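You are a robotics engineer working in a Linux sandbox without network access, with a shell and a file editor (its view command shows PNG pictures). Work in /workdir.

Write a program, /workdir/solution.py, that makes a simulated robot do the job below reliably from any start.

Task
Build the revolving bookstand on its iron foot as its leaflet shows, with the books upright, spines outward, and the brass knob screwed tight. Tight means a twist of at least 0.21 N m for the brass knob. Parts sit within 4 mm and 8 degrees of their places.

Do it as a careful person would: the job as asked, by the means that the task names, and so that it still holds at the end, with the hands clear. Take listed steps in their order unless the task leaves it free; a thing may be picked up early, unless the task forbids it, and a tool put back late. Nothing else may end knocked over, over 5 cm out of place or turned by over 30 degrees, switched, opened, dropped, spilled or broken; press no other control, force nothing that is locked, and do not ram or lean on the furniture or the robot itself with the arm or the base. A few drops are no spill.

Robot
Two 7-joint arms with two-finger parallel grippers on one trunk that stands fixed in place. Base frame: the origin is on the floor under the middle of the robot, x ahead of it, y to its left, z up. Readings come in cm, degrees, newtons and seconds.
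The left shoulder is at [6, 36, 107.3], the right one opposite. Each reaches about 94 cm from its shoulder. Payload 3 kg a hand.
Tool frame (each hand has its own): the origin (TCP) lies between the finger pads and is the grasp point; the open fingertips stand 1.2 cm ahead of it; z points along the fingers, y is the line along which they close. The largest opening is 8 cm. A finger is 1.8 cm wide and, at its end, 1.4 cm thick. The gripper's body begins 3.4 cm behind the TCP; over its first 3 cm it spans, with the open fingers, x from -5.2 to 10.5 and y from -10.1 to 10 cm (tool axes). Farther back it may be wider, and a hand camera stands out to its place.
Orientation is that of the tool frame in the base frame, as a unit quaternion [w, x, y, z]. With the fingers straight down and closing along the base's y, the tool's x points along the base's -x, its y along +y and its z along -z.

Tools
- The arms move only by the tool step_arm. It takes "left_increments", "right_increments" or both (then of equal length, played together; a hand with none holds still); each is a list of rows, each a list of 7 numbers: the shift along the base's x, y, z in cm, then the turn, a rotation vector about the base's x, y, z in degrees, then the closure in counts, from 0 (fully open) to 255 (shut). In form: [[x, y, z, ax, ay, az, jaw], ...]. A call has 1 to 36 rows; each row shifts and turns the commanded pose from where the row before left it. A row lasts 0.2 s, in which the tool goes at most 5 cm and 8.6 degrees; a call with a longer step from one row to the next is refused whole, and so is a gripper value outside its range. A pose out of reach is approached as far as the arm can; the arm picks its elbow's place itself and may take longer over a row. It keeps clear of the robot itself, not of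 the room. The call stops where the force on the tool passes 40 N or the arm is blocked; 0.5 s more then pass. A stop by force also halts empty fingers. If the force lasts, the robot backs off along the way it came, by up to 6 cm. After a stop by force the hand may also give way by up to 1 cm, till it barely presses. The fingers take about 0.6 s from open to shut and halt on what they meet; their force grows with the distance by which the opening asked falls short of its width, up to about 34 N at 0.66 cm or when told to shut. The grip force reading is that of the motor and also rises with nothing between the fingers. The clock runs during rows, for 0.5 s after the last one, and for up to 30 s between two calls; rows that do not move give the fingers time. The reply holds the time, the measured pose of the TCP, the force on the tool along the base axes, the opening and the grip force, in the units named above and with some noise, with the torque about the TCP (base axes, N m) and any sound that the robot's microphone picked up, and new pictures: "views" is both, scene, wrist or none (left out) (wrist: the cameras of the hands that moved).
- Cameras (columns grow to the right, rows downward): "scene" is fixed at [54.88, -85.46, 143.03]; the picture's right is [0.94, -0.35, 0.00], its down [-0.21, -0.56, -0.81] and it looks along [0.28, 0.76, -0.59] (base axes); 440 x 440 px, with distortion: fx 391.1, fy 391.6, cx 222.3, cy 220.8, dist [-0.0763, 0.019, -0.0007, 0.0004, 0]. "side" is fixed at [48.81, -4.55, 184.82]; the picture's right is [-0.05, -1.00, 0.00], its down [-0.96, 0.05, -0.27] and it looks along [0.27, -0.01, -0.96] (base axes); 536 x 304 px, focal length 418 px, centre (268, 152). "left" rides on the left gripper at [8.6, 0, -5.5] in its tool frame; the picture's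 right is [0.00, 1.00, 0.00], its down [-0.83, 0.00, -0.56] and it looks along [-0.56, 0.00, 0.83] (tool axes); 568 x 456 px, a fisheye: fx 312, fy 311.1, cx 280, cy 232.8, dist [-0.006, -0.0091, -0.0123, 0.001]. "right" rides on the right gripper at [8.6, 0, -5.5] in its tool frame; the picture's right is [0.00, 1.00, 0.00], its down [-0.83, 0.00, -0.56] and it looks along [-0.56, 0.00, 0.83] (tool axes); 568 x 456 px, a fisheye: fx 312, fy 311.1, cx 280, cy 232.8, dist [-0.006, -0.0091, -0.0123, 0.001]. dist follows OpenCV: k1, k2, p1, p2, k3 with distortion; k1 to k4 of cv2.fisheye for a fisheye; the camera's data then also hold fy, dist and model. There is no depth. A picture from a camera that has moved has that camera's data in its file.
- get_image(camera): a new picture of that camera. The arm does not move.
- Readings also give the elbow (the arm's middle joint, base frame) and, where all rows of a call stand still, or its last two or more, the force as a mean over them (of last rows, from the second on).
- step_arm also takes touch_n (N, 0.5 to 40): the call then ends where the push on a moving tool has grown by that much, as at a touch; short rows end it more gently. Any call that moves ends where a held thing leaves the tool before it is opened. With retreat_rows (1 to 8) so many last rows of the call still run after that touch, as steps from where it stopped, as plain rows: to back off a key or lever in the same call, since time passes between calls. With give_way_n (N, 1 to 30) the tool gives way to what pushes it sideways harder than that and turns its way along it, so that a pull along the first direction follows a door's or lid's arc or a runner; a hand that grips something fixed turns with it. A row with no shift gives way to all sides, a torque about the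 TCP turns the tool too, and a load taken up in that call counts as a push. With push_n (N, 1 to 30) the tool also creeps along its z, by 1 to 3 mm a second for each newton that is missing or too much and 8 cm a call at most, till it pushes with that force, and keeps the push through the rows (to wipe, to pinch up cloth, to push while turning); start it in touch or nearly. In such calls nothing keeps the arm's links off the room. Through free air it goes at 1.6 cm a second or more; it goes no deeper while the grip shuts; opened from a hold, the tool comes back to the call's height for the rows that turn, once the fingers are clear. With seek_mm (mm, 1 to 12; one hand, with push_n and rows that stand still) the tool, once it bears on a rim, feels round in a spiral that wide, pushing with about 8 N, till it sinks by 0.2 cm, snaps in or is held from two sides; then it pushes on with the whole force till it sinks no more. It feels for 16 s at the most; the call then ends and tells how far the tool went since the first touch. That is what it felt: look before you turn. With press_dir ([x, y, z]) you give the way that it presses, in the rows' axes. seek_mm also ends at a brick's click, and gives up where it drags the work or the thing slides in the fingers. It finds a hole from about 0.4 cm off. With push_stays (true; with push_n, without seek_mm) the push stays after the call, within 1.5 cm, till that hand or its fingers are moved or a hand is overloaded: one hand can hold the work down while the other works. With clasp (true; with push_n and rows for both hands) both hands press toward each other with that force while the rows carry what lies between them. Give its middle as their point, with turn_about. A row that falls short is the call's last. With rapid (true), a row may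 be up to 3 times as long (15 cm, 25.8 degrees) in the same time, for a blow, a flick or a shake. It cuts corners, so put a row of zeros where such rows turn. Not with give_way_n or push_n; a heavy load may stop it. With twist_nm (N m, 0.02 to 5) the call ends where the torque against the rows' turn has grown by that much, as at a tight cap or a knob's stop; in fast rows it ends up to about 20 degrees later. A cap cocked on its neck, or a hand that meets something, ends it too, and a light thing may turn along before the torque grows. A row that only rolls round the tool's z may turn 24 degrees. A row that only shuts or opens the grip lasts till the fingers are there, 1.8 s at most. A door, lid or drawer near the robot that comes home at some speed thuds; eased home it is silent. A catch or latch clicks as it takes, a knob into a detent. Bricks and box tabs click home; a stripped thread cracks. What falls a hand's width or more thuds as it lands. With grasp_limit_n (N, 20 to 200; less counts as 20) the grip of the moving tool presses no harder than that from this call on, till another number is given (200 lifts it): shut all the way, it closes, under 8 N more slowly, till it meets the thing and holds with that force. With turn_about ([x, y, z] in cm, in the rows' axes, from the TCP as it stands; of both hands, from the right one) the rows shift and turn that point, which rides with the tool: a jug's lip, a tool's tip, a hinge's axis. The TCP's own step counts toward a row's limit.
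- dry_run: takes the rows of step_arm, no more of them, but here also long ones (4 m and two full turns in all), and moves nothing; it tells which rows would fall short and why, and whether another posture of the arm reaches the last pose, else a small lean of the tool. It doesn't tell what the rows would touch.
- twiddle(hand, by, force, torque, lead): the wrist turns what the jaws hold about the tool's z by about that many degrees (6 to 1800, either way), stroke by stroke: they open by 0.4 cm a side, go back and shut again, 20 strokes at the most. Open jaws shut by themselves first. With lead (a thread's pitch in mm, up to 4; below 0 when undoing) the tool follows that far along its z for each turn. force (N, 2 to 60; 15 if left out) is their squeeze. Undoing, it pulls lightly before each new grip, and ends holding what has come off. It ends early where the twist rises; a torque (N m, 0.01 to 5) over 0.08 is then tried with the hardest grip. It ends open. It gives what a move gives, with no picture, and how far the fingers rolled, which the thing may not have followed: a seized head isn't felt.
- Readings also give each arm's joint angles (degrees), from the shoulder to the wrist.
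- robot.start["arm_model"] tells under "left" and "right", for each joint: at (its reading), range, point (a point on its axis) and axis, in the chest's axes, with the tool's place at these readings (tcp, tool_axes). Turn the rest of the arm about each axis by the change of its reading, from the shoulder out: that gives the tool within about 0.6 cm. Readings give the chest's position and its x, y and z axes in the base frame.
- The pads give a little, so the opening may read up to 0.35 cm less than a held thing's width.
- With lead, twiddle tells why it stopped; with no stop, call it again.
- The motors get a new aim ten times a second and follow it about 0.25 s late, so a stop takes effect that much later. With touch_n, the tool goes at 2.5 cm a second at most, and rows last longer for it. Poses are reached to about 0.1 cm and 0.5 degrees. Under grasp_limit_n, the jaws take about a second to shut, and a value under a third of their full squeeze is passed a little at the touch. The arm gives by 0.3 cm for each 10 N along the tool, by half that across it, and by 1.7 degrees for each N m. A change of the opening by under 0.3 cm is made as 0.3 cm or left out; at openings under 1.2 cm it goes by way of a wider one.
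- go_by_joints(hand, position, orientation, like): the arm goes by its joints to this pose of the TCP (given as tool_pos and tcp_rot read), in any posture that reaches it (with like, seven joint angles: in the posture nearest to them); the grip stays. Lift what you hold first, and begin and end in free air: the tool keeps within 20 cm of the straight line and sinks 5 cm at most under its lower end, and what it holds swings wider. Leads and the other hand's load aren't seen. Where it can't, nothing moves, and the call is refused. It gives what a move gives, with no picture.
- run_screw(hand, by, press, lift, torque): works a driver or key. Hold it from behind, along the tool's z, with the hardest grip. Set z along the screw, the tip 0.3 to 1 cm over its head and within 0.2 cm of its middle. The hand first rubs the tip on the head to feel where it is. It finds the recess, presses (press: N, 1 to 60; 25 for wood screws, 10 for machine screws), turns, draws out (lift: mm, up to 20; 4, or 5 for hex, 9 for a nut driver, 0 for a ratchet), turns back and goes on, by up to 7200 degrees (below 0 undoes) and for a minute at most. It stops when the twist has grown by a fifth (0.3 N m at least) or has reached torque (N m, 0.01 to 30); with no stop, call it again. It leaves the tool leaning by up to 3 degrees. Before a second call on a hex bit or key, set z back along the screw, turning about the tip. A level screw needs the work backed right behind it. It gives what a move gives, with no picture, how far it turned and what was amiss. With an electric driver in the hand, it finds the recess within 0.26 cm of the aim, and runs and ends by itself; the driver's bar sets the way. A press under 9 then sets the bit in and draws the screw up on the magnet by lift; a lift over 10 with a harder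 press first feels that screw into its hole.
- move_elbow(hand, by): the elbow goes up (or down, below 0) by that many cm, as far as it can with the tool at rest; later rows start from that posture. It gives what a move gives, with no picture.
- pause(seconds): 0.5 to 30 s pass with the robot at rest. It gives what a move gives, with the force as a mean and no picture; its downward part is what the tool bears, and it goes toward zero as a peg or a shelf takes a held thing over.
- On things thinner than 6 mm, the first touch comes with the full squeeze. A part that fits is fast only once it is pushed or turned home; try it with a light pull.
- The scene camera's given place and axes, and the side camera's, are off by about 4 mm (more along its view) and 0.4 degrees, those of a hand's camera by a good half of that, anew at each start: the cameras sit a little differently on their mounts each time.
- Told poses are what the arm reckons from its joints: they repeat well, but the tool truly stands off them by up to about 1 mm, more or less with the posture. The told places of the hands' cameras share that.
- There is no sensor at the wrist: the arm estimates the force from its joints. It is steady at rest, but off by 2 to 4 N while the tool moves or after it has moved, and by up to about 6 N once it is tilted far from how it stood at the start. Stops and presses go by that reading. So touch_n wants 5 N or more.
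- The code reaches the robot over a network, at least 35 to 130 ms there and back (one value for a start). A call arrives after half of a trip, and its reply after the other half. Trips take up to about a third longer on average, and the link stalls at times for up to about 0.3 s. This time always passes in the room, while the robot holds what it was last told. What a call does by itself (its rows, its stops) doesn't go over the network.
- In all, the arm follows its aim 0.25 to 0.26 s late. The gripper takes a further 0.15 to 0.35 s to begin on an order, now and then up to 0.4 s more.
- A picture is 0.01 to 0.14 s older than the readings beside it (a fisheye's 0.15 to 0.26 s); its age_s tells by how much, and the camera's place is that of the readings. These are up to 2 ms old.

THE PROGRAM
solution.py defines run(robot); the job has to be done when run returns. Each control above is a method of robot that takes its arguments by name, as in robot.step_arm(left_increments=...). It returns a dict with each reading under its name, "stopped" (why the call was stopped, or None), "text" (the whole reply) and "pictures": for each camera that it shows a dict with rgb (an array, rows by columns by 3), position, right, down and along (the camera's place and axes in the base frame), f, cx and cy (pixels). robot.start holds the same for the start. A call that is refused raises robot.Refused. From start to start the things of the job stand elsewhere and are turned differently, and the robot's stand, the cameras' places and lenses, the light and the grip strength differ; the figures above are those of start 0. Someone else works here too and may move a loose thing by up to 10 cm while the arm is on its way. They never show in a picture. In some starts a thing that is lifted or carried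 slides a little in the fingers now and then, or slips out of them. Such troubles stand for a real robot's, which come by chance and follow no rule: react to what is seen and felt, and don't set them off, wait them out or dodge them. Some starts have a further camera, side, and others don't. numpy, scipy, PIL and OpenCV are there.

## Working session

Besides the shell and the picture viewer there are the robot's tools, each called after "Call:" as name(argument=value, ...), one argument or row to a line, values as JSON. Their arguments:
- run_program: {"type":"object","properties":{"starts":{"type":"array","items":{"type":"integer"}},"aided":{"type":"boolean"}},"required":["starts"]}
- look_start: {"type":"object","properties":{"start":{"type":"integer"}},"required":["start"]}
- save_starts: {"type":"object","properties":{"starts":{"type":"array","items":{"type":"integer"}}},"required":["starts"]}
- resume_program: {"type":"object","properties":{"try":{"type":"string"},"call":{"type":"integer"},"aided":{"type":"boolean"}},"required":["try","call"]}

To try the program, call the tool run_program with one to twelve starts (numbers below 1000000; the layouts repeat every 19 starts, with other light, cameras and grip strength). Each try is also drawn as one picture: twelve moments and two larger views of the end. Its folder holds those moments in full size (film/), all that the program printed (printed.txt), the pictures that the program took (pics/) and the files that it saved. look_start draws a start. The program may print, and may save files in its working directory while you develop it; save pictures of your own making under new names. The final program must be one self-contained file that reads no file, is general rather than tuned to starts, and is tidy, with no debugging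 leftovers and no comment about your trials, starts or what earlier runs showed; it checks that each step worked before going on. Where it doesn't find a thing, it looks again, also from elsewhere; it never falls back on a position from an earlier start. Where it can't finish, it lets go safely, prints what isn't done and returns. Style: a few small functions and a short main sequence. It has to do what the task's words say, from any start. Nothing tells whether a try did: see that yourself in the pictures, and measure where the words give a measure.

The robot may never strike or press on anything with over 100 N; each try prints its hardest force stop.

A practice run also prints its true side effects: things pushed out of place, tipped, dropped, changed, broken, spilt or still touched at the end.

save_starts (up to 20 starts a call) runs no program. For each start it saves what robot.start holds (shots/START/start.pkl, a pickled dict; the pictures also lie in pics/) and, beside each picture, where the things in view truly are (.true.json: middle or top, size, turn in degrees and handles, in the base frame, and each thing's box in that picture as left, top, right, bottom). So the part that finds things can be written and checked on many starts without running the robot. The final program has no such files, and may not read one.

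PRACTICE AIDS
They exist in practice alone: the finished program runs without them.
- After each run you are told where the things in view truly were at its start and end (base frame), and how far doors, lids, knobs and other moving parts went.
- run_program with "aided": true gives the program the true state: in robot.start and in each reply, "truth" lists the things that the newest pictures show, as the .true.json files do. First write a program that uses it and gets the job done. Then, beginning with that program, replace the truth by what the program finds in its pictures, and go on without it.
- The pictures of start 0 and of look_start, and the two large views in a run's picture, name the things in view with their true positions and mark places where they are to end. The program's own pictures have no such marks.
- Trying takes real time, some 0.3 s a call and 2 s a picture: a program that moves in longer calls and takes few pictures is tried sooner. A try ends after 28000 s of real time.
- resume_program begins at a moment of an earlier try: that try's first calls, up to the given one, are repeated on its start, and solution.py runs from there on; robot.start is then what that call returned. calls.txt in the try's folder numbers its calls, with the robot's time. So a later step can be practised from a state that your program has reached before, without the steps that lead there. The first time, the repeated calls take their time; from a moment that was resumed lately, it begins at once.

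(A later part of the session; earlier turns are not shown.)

View /workdir/start0/pics/000_scene.png

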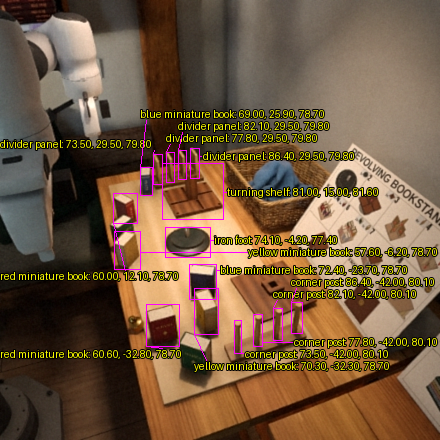

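View /workdir/v/leaf_final.png

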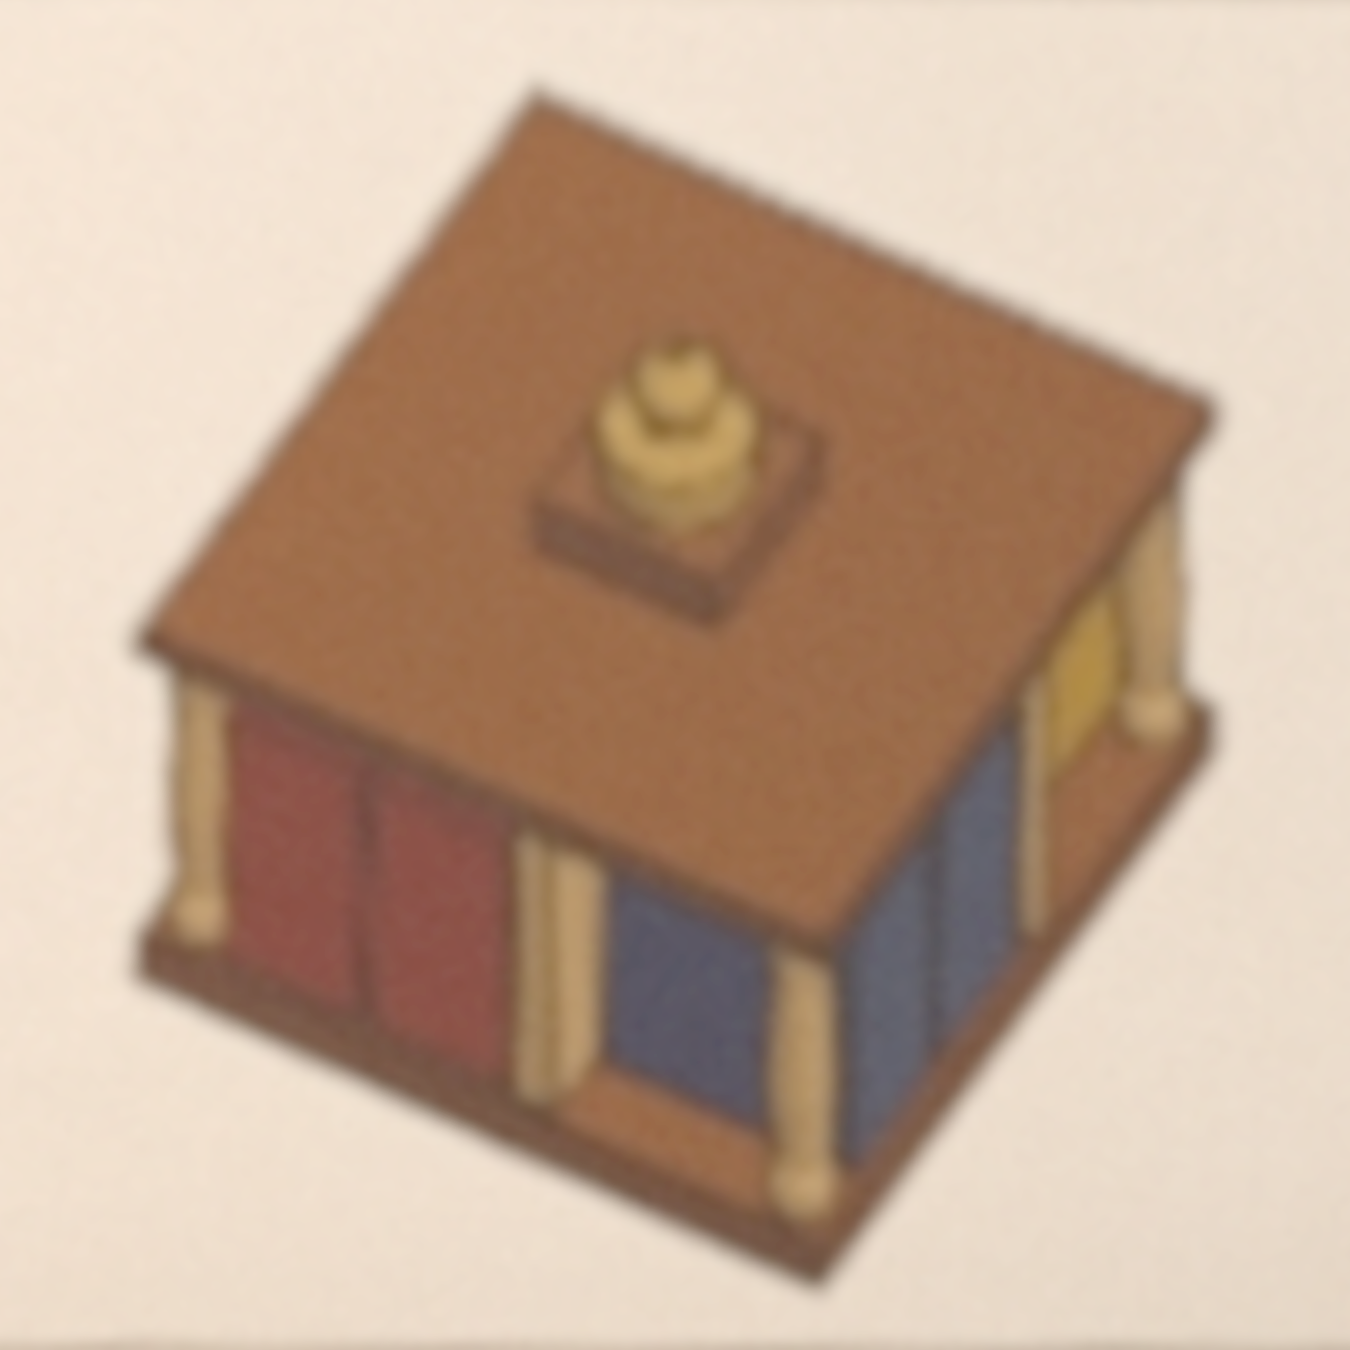

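```bash
cd /workdir; ls shots; ls shots/1/pics; cat shots/1/pics/000_scene.true.json | head -c 2500; echo; for i in $(seq 0 18); do ls shots/$i/pics | grep -c side; done | tr '\n' ' '; ls runs/006_start0/pics | head -80
```

```text
0
1
10
11
12
13
14
15
16
17
18
2
3
4
5
6
7
8
9
000_left.json
000_left.png
000_left.true.json
000_right.json
000_right.png
000_right.true.json
000_scene.json
000_scene.png
000_scene.true.json
000_side.json
000_side.png
000_side.true.json
{"time_s": 0.0, "things": [{"name": "iron foot", "centre": [80.8, -5.0, 77.4], "size": [12.4, 12.4, 5.1], "yaw": 101.0, "tilt": 0, "foot_top_z": [74.9, 80.0], "box": [188, 209, 232, 247]}, {"name": "turning shelf", "centre": [82.9, 13.8, 81.6], "size": [15.0, 15.0, 13.4], "yaw": -89.0, "tilt": 0, "foot_top_z": [74.9, 88.3], "box": [145, 153, 214, 211]}, {"name": "divider panel", "centre": [75.6, 28.4, 79.8], "size": [5.6, 0.8, 9.5], "yaw": -91.0, "tilt": 0, "foot_top_z": [75.1, 84.6], "box": [124, 137, 139, 168]}, {"name": "divider panel", "centre": [79.9, 28.3, 79.8], "size": [5.6, 0.8, 9.5], "yaw": -91.0, "tilt": 0, "foot_top_z": [75.1, 84.6], "box": [136, 130, 151, 162]}, {"name": "divider panel", "centre": [84.2, 28.3, 79.8], "size": [5.6, 0.8, 9.5], "yaw": -91.0, "tilt": 0, "foot_top_z": [75.1, 84.6], "box": [149, 125, 163, 155]}, {"name": "divider panel", "centre": [88.5, 28.2, 79.8], "size": [5.6, 0.8, 9.5], "yaw": -91.0, "tilt": 0, "foot_top_z": [75.1, 84.6], "box": [160, 119, 174, 149]}, {"name": "corner post", "centre": [74.6, -43.1, 80.1], "size": [1.3, 1.3, 9.4], "yaw": -91.0, "tilt": 0, "foot_top_z": [75.4, 84.8], "box": [278, 324, 286, 343]}, {"name": "corner post", "centre": [78.9, -43.2, 80.1], "size": [1.3, 1.3, 9.4], "yaw": -91.0, "tilt": 0, "foot_top_z": [75.4, 84.8], "box": [291, 314, 300,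 333]}, {"name": "corner post", "centre": [83.2, -43.2, 80.1], "size": [1.3, 1.3, 9.4], "yaw": -91.0, "tilt": 0, "foot_top_z": [75.4, 84.8], "box": [304, 304, 314, 324]}, {"name": "corner post", "centre": [87.5, -43.3, 80.1], "size": [1.3, 1.3, 9.4], "yaw": -91.0, "tilt": 0, "foot_top_z": [75.4, 84.8], "box": [317, 295, 327, 315]}, {"name": "red miniature book", "centre": [59.6, 10.4, 78.7], "size": [3.0, 5.5, 7.6], "yaw": 35.0, "tilt": 0, "foot_top_z": [74.9, 82.5], "box": [102, 207, 127, 234]}, {"name": "red miniature book", "centre": [66.1, -33.7, 78.7], "size": [3.0, 5.5, 7.6], "yaw": 90.0, "tilt": 0, "foot_top_z": [74.9, 82.5], "box": [217, 310, 242, 344]}, {"name": "blue miniature book", "centre": [64.9, -21.5, 78.7], "size": [3.0, 5.5, 7.6], "yaw": -91.0, "tilt": 0, "foot_top_z": [74.9, 82.5], "box": [188, 277, 210, 305]}, {"name": "blue miniature book", "centre": [62.8, 21.6, 78.7], "size": [3.0, 5.5, 7.6], "yaw": -156.0, "tilt": 0, "foot_top_z": [74.9, 82.5], "box": [93, 175, 119, 205]}, {"name": "yellow miniature book", "centre": [67.1, 4.1, 78.7], "size": [3.0, 5.5, 7.6], "yaw": 124.0, "tilt": 0, "foot_top_z": [74.9, 82.5], "box": [144, 206,
3 3 3 3 3 3 3 3 3 3 3 3 3 3 3 3 3 3 3 000_left.json
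000_left.png
000_right.json
000_right.png
000_scene.json
000_scene.png
000_side.json
000_side.png
014_left.json
014_left.png
018_left.json
018_left.png
021_left.json
021_left.png
043_left.json
043_left.png
045_left.json
045_left.png
048_left.json
048_left.png
050_left.json
050_left.png
053_left.json
053_left.png
055_left.json
055_left.png
058_left.json
058_left.png
060_left.json
060_left.png
063_left.json
063_left.png
065_left.json
065_left.png
067_left.json
067_left.png
070_left.json
070_left.png
072_left.json
072_left.png
075_left.json
075_left.png
079_right.json
079_right.png
081_right.json
081_right.png
083_right.json
083_right.png
086_right.json
086_right.png
088_right.json
088_right.png
090_right.json
090_right.png
093_right.json
093_right.png
095_right.json
095_right.png
098_right.json
098_right.png
100_right.json
100_right.png
102_right.json
102_right.png
105_right.json
105_right.png
107_right.json
107_right.png
110_right.json
110_right.png
112_right.json
112_right.png
115_right.json
115_right.png
117_right.json
117_right.png
119_right.json
119_right.png
```

View /workdir/v/side_0.png

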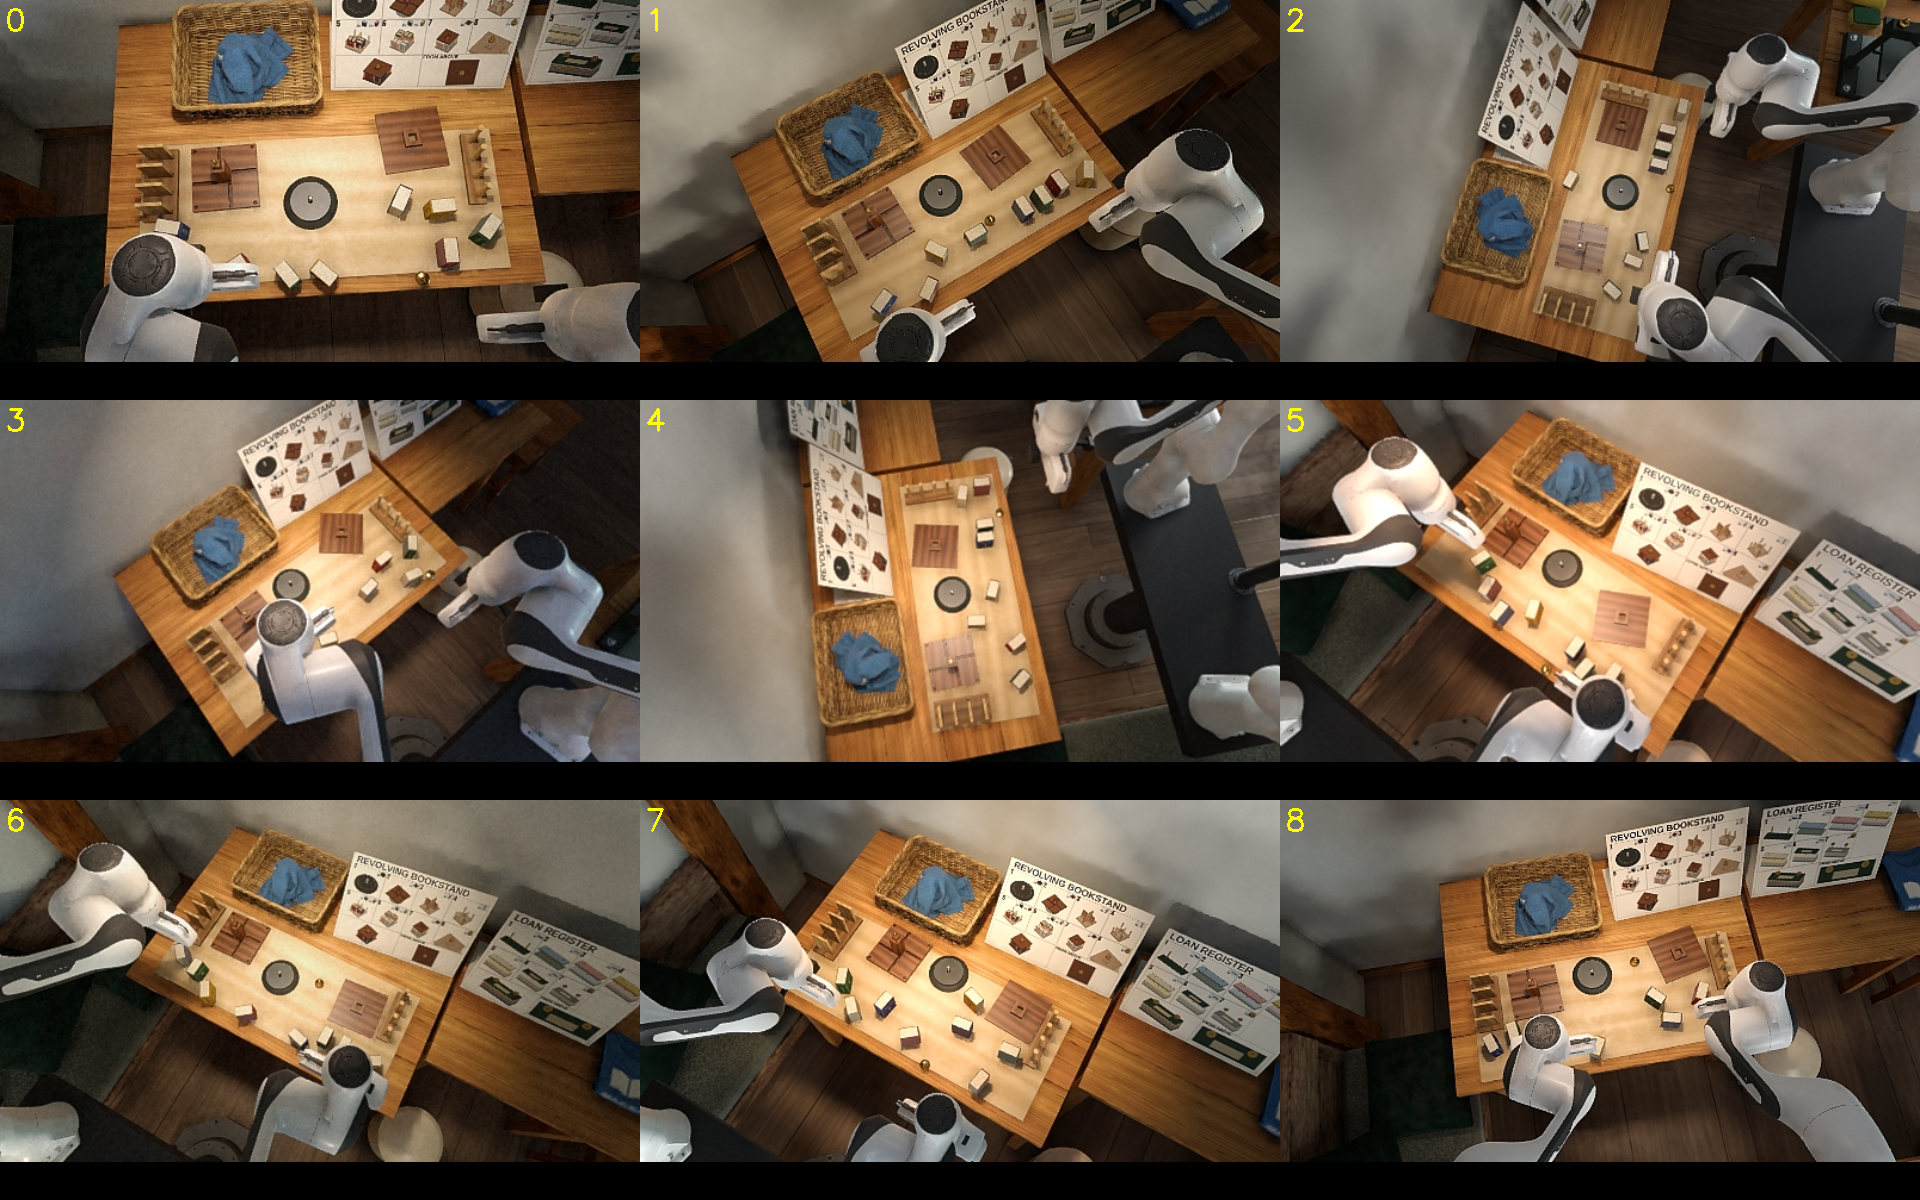

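View /workdir/v/side_9.png

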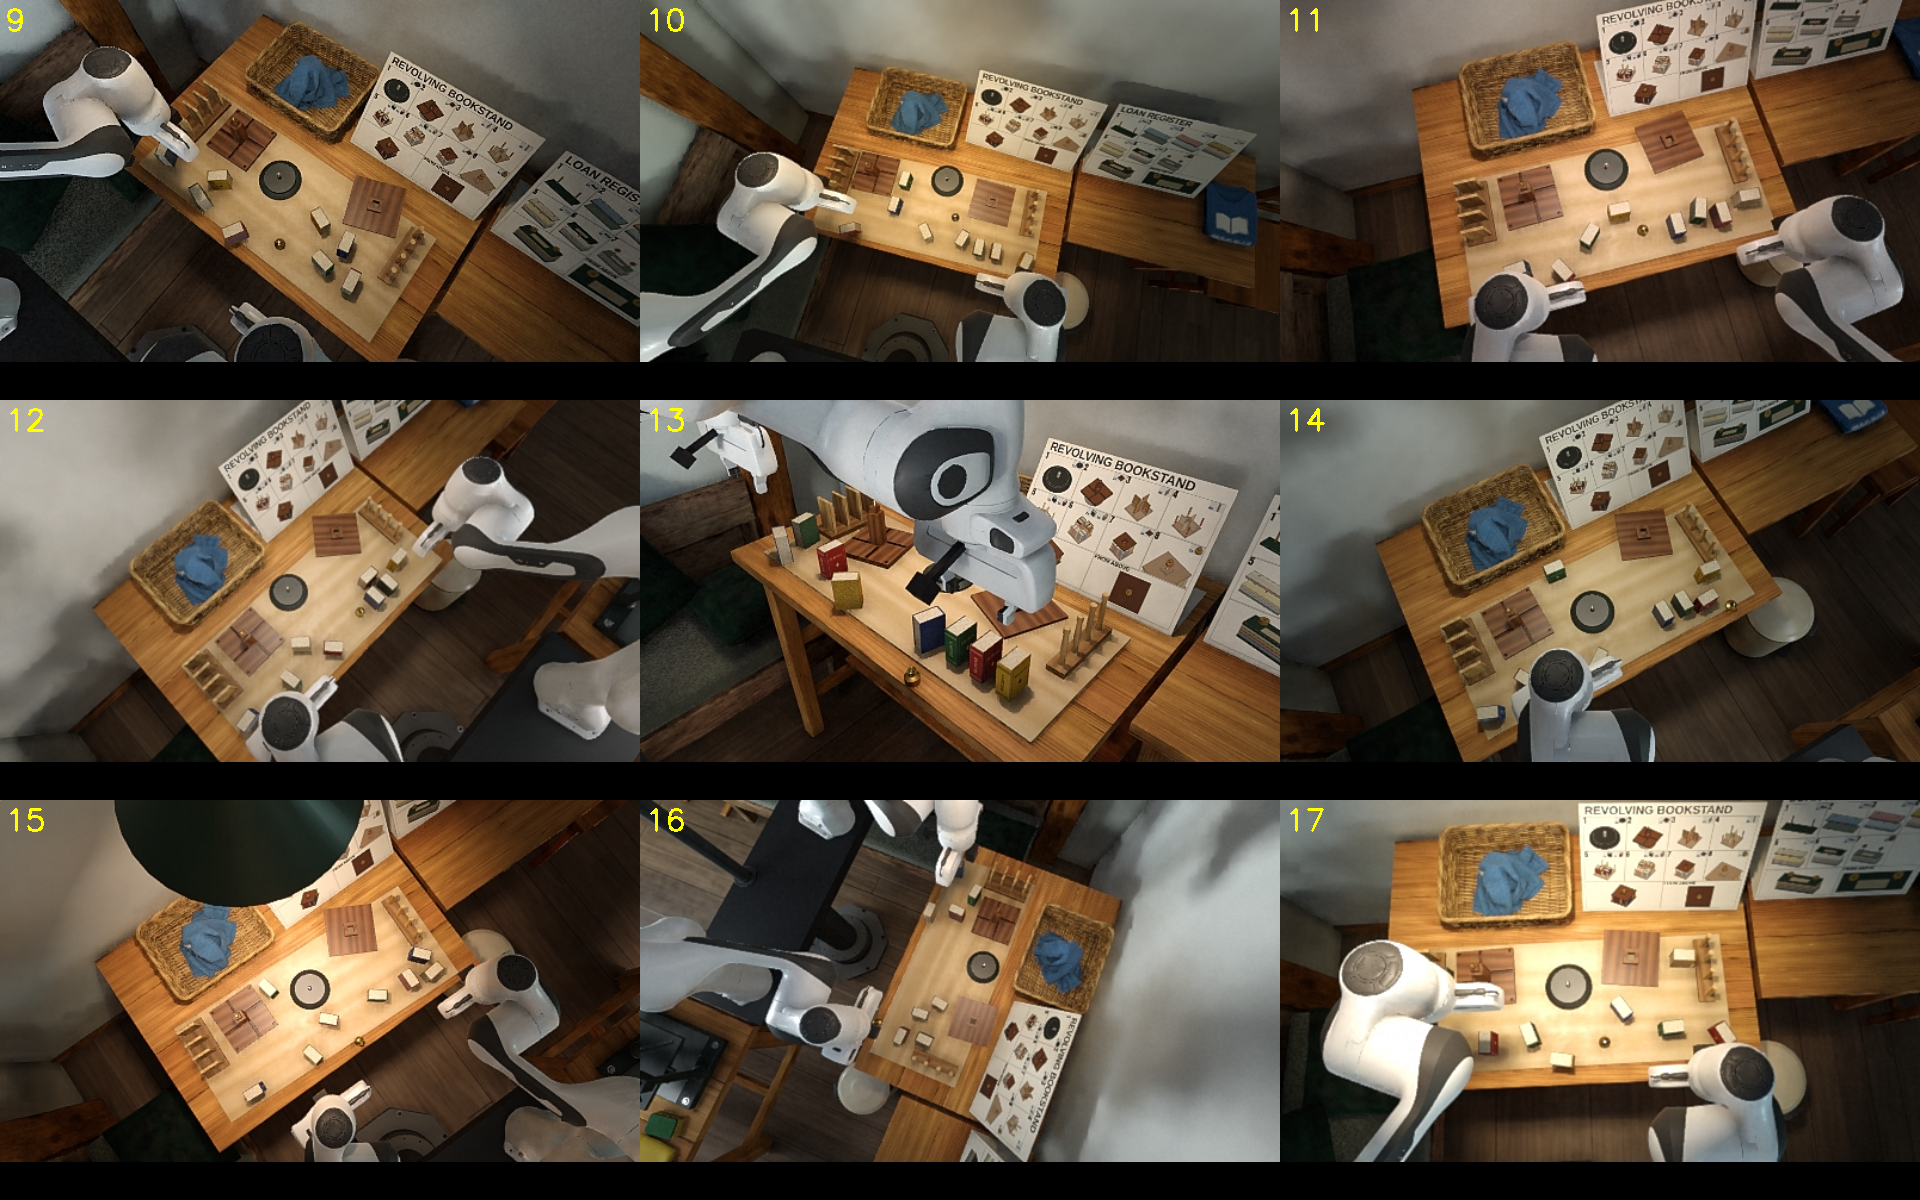

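```bash
cd /workdir; cat dev/e3.py; echo ------; cat dev/e4.py; echo -----; cat dev/e5.py; echo; cat runs/007_start0/printed.txt | cut -c1-220 | head -60; python3 -c "
import pickle
for h in ('left','right'): print({k:round(float(v),3) for k,v in pickle.load(open('dev/P_%s.pkl'%h,'rb')).items()})"
```

```text
def run(robot):
    x=X(robot)
    h='left'
    x.go(h,[70,15,97],DOWN)
    for d in [2,-2,2,-2,.5,-.5,.5,-.5]:
        x.step(h,[[d,d,d,0,0,0,0]]+[[0]*7]*3); x.show(h,'big')
    for j in [64,128,192,220,240,255,0]:
        x.step(h,[[0,0,0,0,0,0,j]]); x.show(h,'jaw%d'%j)
        if j in (128,220,255): x.pic(h)
    x.step(h,[[0,0,0,0,0,0,255]]); x.jaw[h]=255
    x.go(h,[68,3,97],DOWN);x.go(h,[68,3,78],DOWN)
    r=x.step(h,[[0,0,-.5,0,0,0,255]]*8,touch_n=6); x.show(h,'touch'); print(r['text'])
    x.step(h,[[0,0,0,0,0,0,255]]*3); x.show(h,'still')
    x.step(h,[[0,0,1,0,0,0,255]]+[[0,0,0,0,0,0,255]]*3); x.show(h,'up1')
    r=x.step(h,[[0,0,-.1,0,0,0,255]]*20,touch_n=6); x.show(h,'touch')
    x.step(h,[[0,0,0,0,0,0,255]]*3); x.show(h,'still')
    for i in range(4):
        x.step(h,[[0,0,-.1,0,0,0,255]]+[[0,0,0,0,0,0,255]]*3); x.show(h,'down .1')
    x.step(h,[[0,0,1,0,0,0,255]]+[[0,0,0,0,0,0,255]]*3); x.show(h,'up1')
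    x.go(h,[68,3,97],DOWN,jaw=0)
    def view(h,p,yaw,pitch=0):
        x.step(h,x.rows(h,p,rz(yaw)@ry(-pitch)@DOWN)+[[0]*7]*3); x.pic(h)
    for p,yaw,pi in [([76,15,94],0,0),([76,15,94],-45,0),([79,15,94],-90,0),([79,17,94],-135,0),([79,17,96],-180,0),([76,15,94],-60,0),([76,15,94],45,0),([78,15,94],80,0),([75,15,92],0,20),([72,15,100],0,-15),([76,26,93],0,0),([79,26,93],70,0),([76,29,93],-40,0),([70,0,92],-30,0)]:
        view(h,p,yaw,pi)
    x.go(h,[55,30,105],DOWN)
    h='right'
    for p,yaw,pi in [([70,-30,100],0,0),([82,-28,90],0,0),([82,-28,90],45,0),([82,-28,90],-45,0),([85,-28,86],0,25),([76,-42,92],0,0),([79,-40,92],-80,0),([79,-42,92],80,0),([72,-6,90],0,0),([72,-6,88],80,0),([72,-6,86],30,25),([58,-27,90],0,0),([56,-27,88],90,0),([56,-27,88],170,0),([56,-22,88],90,10),([56,-22,88],-90,10),([50,-22,90],0,0),([50,-25,79],20,45)]:
        view(h,p,yaw,pi)
------
def run(robot):
    L=H(robot,'left'); R=H(robot,'right')
    L.go([55,30,102],0,0)
    R.go([74.1,-4.2,92],0,0); R.grip(3); R.go([74.1,-4.2,78.5]); R.grip(0); R.dz(1.5,step=.5,tag='lift'); R.go([68.5,-6,80],step=1);R.go([72,-7,80],step=1); R.pic()
    R.go([72,-7,78],step=.3,touch_n=8,tag='down'); R.grip(3); R.dz(14); R.go([55,-36,100]); R.tell('foot')
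    L.go([81,15.05,95],2,0); L.grip(4); L.go([81,15.05,86.05]); L.pic(); L.grip(0); L.dz(7,step=1.5,tag='lift'); L.pic()
    L.go([72,-7,92],-30,step=2); L.pic(); L.go([72,-7,87.5],step=.3,touch_n=8,tag='down'); L.step(L.still(3))
    L.go(L.p,0,turn=4,tag='turn'); L.go(L.p,-30,turn=4,tag='turn')
    L.grip(4); L.dz(8); L.pic(); L.go([60,20,100],0); L.tell('foot','shelf')
-----
def bay(c,a,u,w,z): return rz(a)@[u,w,0]+[c[0],c[1],z]
def run(robot):
    L=H(robot,'left'); R=H(robot,'right'); c=(72.04,-7.02)
    L.grip(2.4); L.go([73.5,29.5,92],-90,0); L.go([73.5,29.5,84.5]); L.pic(); L.grip(0); L.dz(1.5,step=.3,tag='lift'); L.dz(10); L.pic()
    p=bay(c,150,4.47,1.1,95); L.go(p,-30); L.go([p[0],p[1],88.2]); L.pic()
    L.go([p[0],p[1],86],step=.15,touch_n=10,tag='insert'); L.step(L.still(3)); L.pic(); L.tell('div','shelf')
    L.dz(-.6,step=.2,tag='press'); L.dz(.6,step=.2); L.grip(2.4); L.dz(8); L.pic(); L.go([60,20,100],0); L.tell('div','shelf')
    R.grip(3); R.go([73.5,-42,92],0,0); R.go([73.5,-42,84.6]); R.pic(); R.grip(0); R.dz(1.5,step=.3,tag='lift'); R.dz(10); R.pic()
    p=bay(c,240,6.6,-6.6,95); R.go(p,15); R.go([p[0],p[1],88.1]); R.pic()
    R.go([p[0],p[1],86],step=.15,touch_n=10,tag='insert'); R.step(R.still(3)); R.pic(); R.tell('post','shelf')
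    R.dz(-.6,step=.2,tag='press'); R.dz(.6,step=.2); R.grip(3); R.dz(8); R.pic(); R.go([55,-30,100],0); R.tell('post','shelf')

 l [ 55.03  30.01 102.02] [-0.1  0.   0.2] F [1.1, -0.6, -0.7] Tz 0.02 o 8.0 g 0.0
 r [74.13 -4.19 91.97] [0.  0.1 0. ] F [1.1, -0.3, -0.3] Tz -0.1 o 8.0 g 0.2
grip3.0 r [74.13 -4.21 91.97] [0. 0. 0.] F [1.1, -0.5, -0.4] Tz -0.1 o 3.07 g 0.1
 r [74.17 -4.22 78.5 ] [0. 0. 0.] F [0.7, -0.4, -0.4] Tz -0.02 o 3.07 g 0.0
grip0.0 r [74.17 -4.22 78.51] [0. 0. 0.] F [1.8, 0.7, -0.6] Tz -0.03 o 1.19 g 34.2
lift r [74.12 -4.23 79.92] [0.  0.1 0. ] F [0.3, -0.5, -11.8] Tz -0.15 o 1.19 g 34.1
 r [68.53 -6.01 79.96] [0.  0.1 0. ] F [0.0, -0.9, -12.5] Tz -0.12 o 1.19 g 34.3
 r [72.06 -7.03 79.91] [0.  0.1 0. ] F [-0.6, -0.8, -12.6] Tz -0.11 o 1.19 g 33.8
down r [72.13 -6.99 78.49] [0. 0. 0.] F [0.9, -2.2, -10.5] Tz -0.06 o 1.19 g 33.6 stopped in row 8 (right hand): the force on the tool changed by as much as was asked; the commanded pose now lies on the row's line, as fa
grip3.0 r [72.17 -6.99 78.56] [0. 0. 0.] F [0.5, -1.1, -0.3] Tz -0.16 o 2.99 g 0.1
 r [72.1  -6.95 92.54] [0.  0.1 0. ] F [0.0, -2.0, 0.4] Tz -0.3 o 2.99 g 0.0
 r [ 55.09 -35.98  99.95] [0. 0. 0.] F [-0.5, -0.5, -0.2] Tz -0.19 o 2.99 g 0.0
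   TRUTH [('iron fo', [72.1, -7.0, 77.4], -142.0, 0)]
 l [81.02 14.98 94.95] [-0.2  0.   2.1] F [1.3, 0.8, 0.9] Tz 0.0 o 8.0 g 0.1
grip4.0 l [81.01 15.   94.92] [-0.2  0.1  2.1] F [0.8, 0.6, 1.0] Tz 0.01 o 4.0 g 0.1
 l [81.02 15.02 86.01] [-0.2  0.1  2.1] F [0.1, 0.5, 1.3] Tz 0.0 o 4.0 g 0.0
grip0.0 l [81.02 15.03 86.01] [-0.2  0.1  2.1] F [0.1, 0.5, 1.4] Tz -0.02 o 2.96 g 33.6
lift l [81.01 15.08 92.96] [-0.2  0.1  2.1] F [-0.6, 0.6, -3.2] Tz -0.01 o 1.77 g 33.3
 l [71.98 -7.08 91.94] [ -0.3   0.3 -29.7] F [0.4, -0.8, -2.3] Tz 0.09 o 1.77 g 34.5
down l [72.03 -7.   88.2 ] [ -0.1   0.2 -29.7] F [2.2, 2.0, 0.3] Tz 0.17 o 1.77 g 33.7 stopped in row 15 (left hand): the force on the tool changed by as much as was asked; the commanded pose now lies on the row's line, 
 l [72.02 -7.03 88.21] [ -0.1   0.2 -29.7] F [2.4, 3.6, 0.3] Tz 0.18 o 1.77 g 33.9
turn l [72.05 -7.05 88.23] [ 0.1 -0.1 -0.2] F [0.9, 1.9, -1.8] Tz 0.11 o 1.77 g 34.1
turn l [72.03 -7.04 88.21] [  0.1   0.1 -29.9] F [1.1, 1.8, -1.2] Tz -0.07 o 1.77 g 34.3
grip4.0 l [72.   -7.04 88.26] [  0.1   0.1 -29.9] F [0.0, -0.8, 1.1] Tz -0.08 o 3.97 g 0.1
 l [72.03 -7.08 96.25] [  0.1   0.1 -29.9] F [0.8, -0.7, 0.0] Tz 0.09 o 3.97 g 0.1
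 l [ 59.99  19.96 100.01] [-0.2 -0.2  0.2] F [-0.1, -0.4, 0.4] Tz -0.01 o 3.97 g 0.1
   TRUTH [('iron fo', [72.1, -7.0, 77.4], -142.0, 0), ('turning', [72.0, -7.0, 83.6], -120.0, 0)]
{'Sx': 80.999, 'Sy': 15.08, 'Sa': 2.129, 'h': 7.5, 'z0': 74.9, 'zs': 76.305, 'c': 1.479, 't': 0.875, 'zc': 84.919, 'zt': 86.858, 'rs': 0.388, 's0': 1.638, 's1': 7.306, 'w0': 0.661, 'w1': 1.534, 'hp': 6.603, 'hr': 0.399, 'Fx': 74.1, 'Fy': -4.2, 'Fa': 0.0, 'fz1': 75.3, 'fr1': 6.2, 'fz2': 77.2, 'fr2': 4.6, 'pr': 0.6, 'c0': -0.1, 'c1': 0.17, 'c2': -0.308, 'c3': 0.126, 'c4': -0.299, 'c5': 0.115}
{'Tx': 87.912, 'Ty': -28.722, 'Ta': 5.132, 'h': 7.5, 'tz': 75.668, 'b': 1.982, 'bz': 77.072, 'k': 0.928, 'Fx': 74.105, 'Fy': -4.228, 'Fa': 0.0, 'fz1': 75.356, 'fr1': 6.2, 'fz2': 76.934, 'fr2': 4.478, 'pr': 0.611, 'pz': 84.858, 'p1': 0.651, 'ba': 1.405, 'bb': 2.73, 'Bx': 60.592, 'By': -32.825, 'Ba': -90.04, 'Cx': 72.418, 'Cy': -23.662, 'Ca': 61.994, 'Dx': 70.253, 'Dy': -32.321, 'Da': -177.36, '0x': 73.478, '0y': -42.006, '0a': 0.0, '1x': 77.78, '1y': -42.024, '1a': 0.0, '2x': 82.082, '2y': -42.013, '2a': 0.0, '3x': 86.383, '3y': -42.012, '3a': 0.0, 'c0': 0.034, 'c1': -0.124, 'c2': -0.037, 'c3': -0.002, 'c4': -0.332, 'c5': 0.074}
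```

```bash
cd /workdir; cat runs/008_start0/calls.txt | cut -c1-150 | head -50; python3 - <<'E'
import pickle
s=pickle.load(open('shots/0/start.pkl','rb'))
import json
print(json.dumps(s['arm_model'])[:3000])
for i in range(19):
    s=pickle.load(open(f'shots/{i}/start.pkl','rb')); print(i,s['left_tool_pos'],s['left_tcp_rot'],s['right_tool_pos'],s['right_tcp_rot'],list(s['pictures']),s.get('chest position'),[ (k,s['pictures'][k]['rgb'].shape[:2],s['pictures'][k].get('model')) for k in('left',)])
E
```

```text
1 1.8 s step_arm
2 5.2 s step_arm
3 6.6 s step_arm
4 8.4 s step_arm
5 9.6 s step_arm
6 11.4 s step_arm
7 13.6 s step_arm
8 15.4 s step_arm
9 15.5 s get_image
10 17.7 s step_arm
11 19.0 s step_arm
12 20.8 s step_arm
13 23.6 s step_arm
14 23.8 s get_image
15 26.4 s step_arm
16 27.6 s step_arm
17 29.2 s step_arm
18 29.3 s get_image
19 30.5 s step_arm
20 32.5 s step_arm
21 32.6 s get_image
22 36.0 s step_arm
23 36.1 s get_image
24 39.7 s step_arm
25 41.1 s step_arm
26 43.7 s step_arm
27 46.3 s step_arm
28 47.5 s step_arm
29 48.9 s step_arm
30 49.0 s get_image
31 51.7 s step_arm
32 52.7 s step_arm
33 56.1 s step_arm
34 57.5 s step_arm
35 57.6 s get_image
36 58.8 s step_arm
37 60.9 s step_arm
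38 62.5 s step_arm
39 62.6 s get_image
40 65.4 s step_arm
41 66.8 s step_arm
42 66.9 s get_image
43 69.3 s step_arm
44 70.5 s step_arm
45 70.6 s get_image
46 70.7 s get_image
47 72.3 s step_arm
48 74.0 s step_arm
49 75.2 s step_arm
50 76.6 s step_arm
{"left": {"at": [18.41, 1.79, 5.39, 124.32, -0.34, 53.97, 23.82], "range": [[-164.0, 164.0], [-99.0, 99.0], [-164.0, 164.0], [6.0, 174.0], [-164.0, 164.0], [-33.0, 179.0], [-209.0, 119.0]], "point": [[6.0, 36.0, 0.0], [6.0, 36.0, 0.0], [6.94, 35.69, 31.58], [14.48, 32.36, 31.33], [47.3, 17.83, 15.36], [47.3, 17.83, 15.36], [55.33, 14.28, 4.65]], "axis": [[0.0, 0.0, -1.0], [0.3159, 0.9488, 0.0], [-0.0297, 0.0099, -0.9995], [0.4036, 0.9149, -0.0029], [-0.7385, 0.3277, 0.5893], [0.4068, 0.9135, 0.0019], [0.0004, -0.0023, 1.0]], "slides": [false, false, false, false, false, false, false], "tcp": [55.33, 14.3, -5.35], "tool_axes": [[-1.0, 0.0032, 0.0005], [0.0032, 1.0, 0.0023], [-0.0004, 0.0023, -1.0]]}, "right": {"at": [0.87, -27.32, -1.26, 142.04, -0.6, 65.32, 0.03], "range": [[-164.0, 164.0], [-99.0, 99.0], [-164.0, 164.0], [6.0, 174.0], [-164.0, 164.0], [-33.0, 179.0], [-209.0, 119.0]], "point": [[6.0, -36.0, 0.0], [6.0, -36.0, 0.0], [-8.5, -36.22, 28.08], [-1.17, -36.29, 31.86], [37.16, -36.37, 23.29], [37.16, -36.37, 23.29], [45.95, -36.36, 12.59]], "axis": [[0.0, 0.0, 1.0], [-0.0152, 0.9999, 0.0], [-0.4589, -0.007, 0.8885], [0.0043, 0.9999, 0.0101], [0.9083, 0.0003, -0.4183], [-0.0001, 1.0, 0.0005], [-0.0008, 0.0005, -1.0]], "slides": [false, false, false, false, false, false, false], "tcp": [45.94, -36.36, 2.59], "tool_axes": [[-1.0, 0.0004, 0.0008], [0.0004, 1.0, 0.0005], [-0.0008, 0.0005, -1.0]]}}
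0 [55.33, 14.3, 101.96] [0.0, 0.002, 1.0, 0.001] [45.92, -36.37, 109.89] [0.0, 0.0, 1.0, 0.0] ['scene', 'right', 'left', 'side'] [-0.01, 0.0, 107.3] [('left', (456, 568), 'fisheye')]
1 [49.81, 15.13, 105.16] [0.0, 0.0, 1.0, 0.0] [50.62, -32.35, 105.67] [0.0, 0.0, 1.0, 0.0] ['scene', 'right', 'left', 'side'] [0.0, -0.01, 107.31] [('left', (456, 568), 'fisheye')]
2 [61.91, 11.54, 109.29] [0.0, 0.0, 1.0, 0.0] [54.01, -40.7, 99.87] [0.0, 0.0, 1.0, 0.0] ['scene', 'right', 'left', 'side'] [-0.0, 0.0, 107.28] [('left', (456, 568), 'fisheye')]
3 [61.43, 10.75, 107.74] [0.0, -0.001, 1.0, 0.0] [45.73, -26.6, 107.36] [0.0, 0.0, 1.0, 0.0] ['scene', 'right', 'left', 'side'] [-0.0, 0.01, 107.31] [('left', (456, 568), 'fisheye')]
4 [42.68, 56.44, 100.4] [0.0, 0.0, 1.0, 0.0] [49.04, -34.6, 109.43] [0.0, 0.0, 1.0, 0.0] ['scene', 'right', 'left', 'side'] [-0.0, -0.01, 107.31] [('left', (456, 568), 'fisheye')]
5 [68.15, 14.72, 102.09] [0.001, -0.001, 1.0, -0.001] [54.86, -35.99, 99.63] [0.0, 0.0, 1.0, 0.0] ['scene', 'right', 'left', 'side'] [0.01, 0.01, 107.3] [('left', (456, 568), 'fisheye')]
6 [65.05, 22.73, 106.92] [0.0, 0.0, 1.0, 0.0] [53.9, -31.02, 99.7] [-0.001, 0.0, 1.0, 0.0] ['scene', 'right', 'left', 'side'] [0.0, 0.01, 107.29] [('left', (456, 568), 'fisheye')]
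7 [53.87, 12.23, 105.51] [0.0, 0.0, 1.0, 0.0] [41.54, -31.97, 100.59] [0.0, 0.0, 1.0, 0.0] ['scene', 'right', 'left', 'side'] [-0.01, 0.0, 107.31] [('left', (456, 568), 'fisheye')]
8 [56.62, 10.4, 100.13] [0.0, -0.002, 1.0, -0.001] [60.12, -34.52, 100.62] [0.0, 0.001, 1.0, 0.001] ['scene', 'right', 'left', 'side'] [0.02, 0.0, 107.3] [('left', (456, 568), 'fisheye')]
9 [63.52, 15.94, 100.72] [0.0, -0.001, 1.0, 0.0] [46.21, -33.69, 108.44] [0.0, 0.0, 1.0, 0.0] ['scene', 'right', 'left', 'side'] [0.01, 0.01, 107.31] [('left', (456, 568), 'fisheye')]
10 [62.65, 22.32, 107.96] [0.0, 0.0, 1.0, 0.0] [53.39, -31.01, 107.31] [0.0, 0.0, 1.0, 0.0] ['scene', 'right', 'left', 'side'] [-0.02, -0.0, 107.29] [('left', (456, 568), 'fisheye')]
11 [51.91, 20.15, 102.49] [-0.001, 0.0, 1.0, 0.0] [50.88, -30.35, 100.13] [0.0, -0.001, 1.0, 0.0] ['scene', 'right', 'left', 'side'] [-0.01, -0.02, 107.31] [('left', (456, 568), 'fisheye')]
12 [53.62, 22.3, 105.21] [0.0, 0.0, 1.0, 0.0] [60.05, -34.27, 99.45] [0.0, 0.0, 1.0, 0.0] ['scene', 'right', 'left', 'side'] [-0.0, -0.0, 107.31] [('left', (456, 568), 'fisheye')]
13 [50.9, 13.69, 103.35] [0.0, 0.0, 1.0, 0.0] [54.2, -39.54, 101.87] [0.0, 0.0, 1.0, 0.0] ['scene', 'right', 'left', 'side'] [0.01, -0.01, 107.28] [('left', (456, 568), 'fisheye')]
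14 [53.08, 10.5, 108.26] [0.0, 0.0, 1.0, 0.0] [31.89, -69.06, 103.43] [0.0, 0.001, 1.0, 0.001] ['scene', 'right', 'left', 'side'] [0.0, 0.0, 107.3] [('left', (456, 568), 'fisheye')]
15 [48.09, 6.3, 103.41] [0.0, 0.0, 1.0, 0.0] [51.93, -37.08, 107.0] [0.0, -0.001, 1.0, 0.0] ['scene', 'right', 'left', 'side'] [0.0, 0.01, 107.3] [('left', (456, 568), 'fisheye')]
16 [65.59, 19.56, 108.31] [0.001, 0.0, 1.0, 0.0] [59.39, -31.32, 101.07] [-0.001, -0.001, 1.0, 0.0] ['scene', 'right', 'left', 'side'] [0.0, 0.02, 107.31] [('left', (456, 568), 'fisheye')]
17 [68.61, 12.21, 109.16] [0.0, 0.0, 1.0, 0.0] [54.72, -32.38, 100.86] [0.0, 0.0, 1.0, 0.0] ['scene', 'right', 'left', 'side'] [0.0, 0.0, 107.31] [('left', (456, 568), 'fisheye')]
18 [62.21, 10.38, 109.16] [0.0, 0.0, 1.0, 0.0] [49.83, -36.06, 102.83] [0.0, 0.0, 1.0, 0.0] ['scene', 'right', 'left', 'side'] [0.0, 0.0, 107.29] [('left', (456, 568), 'fisheye')]
```

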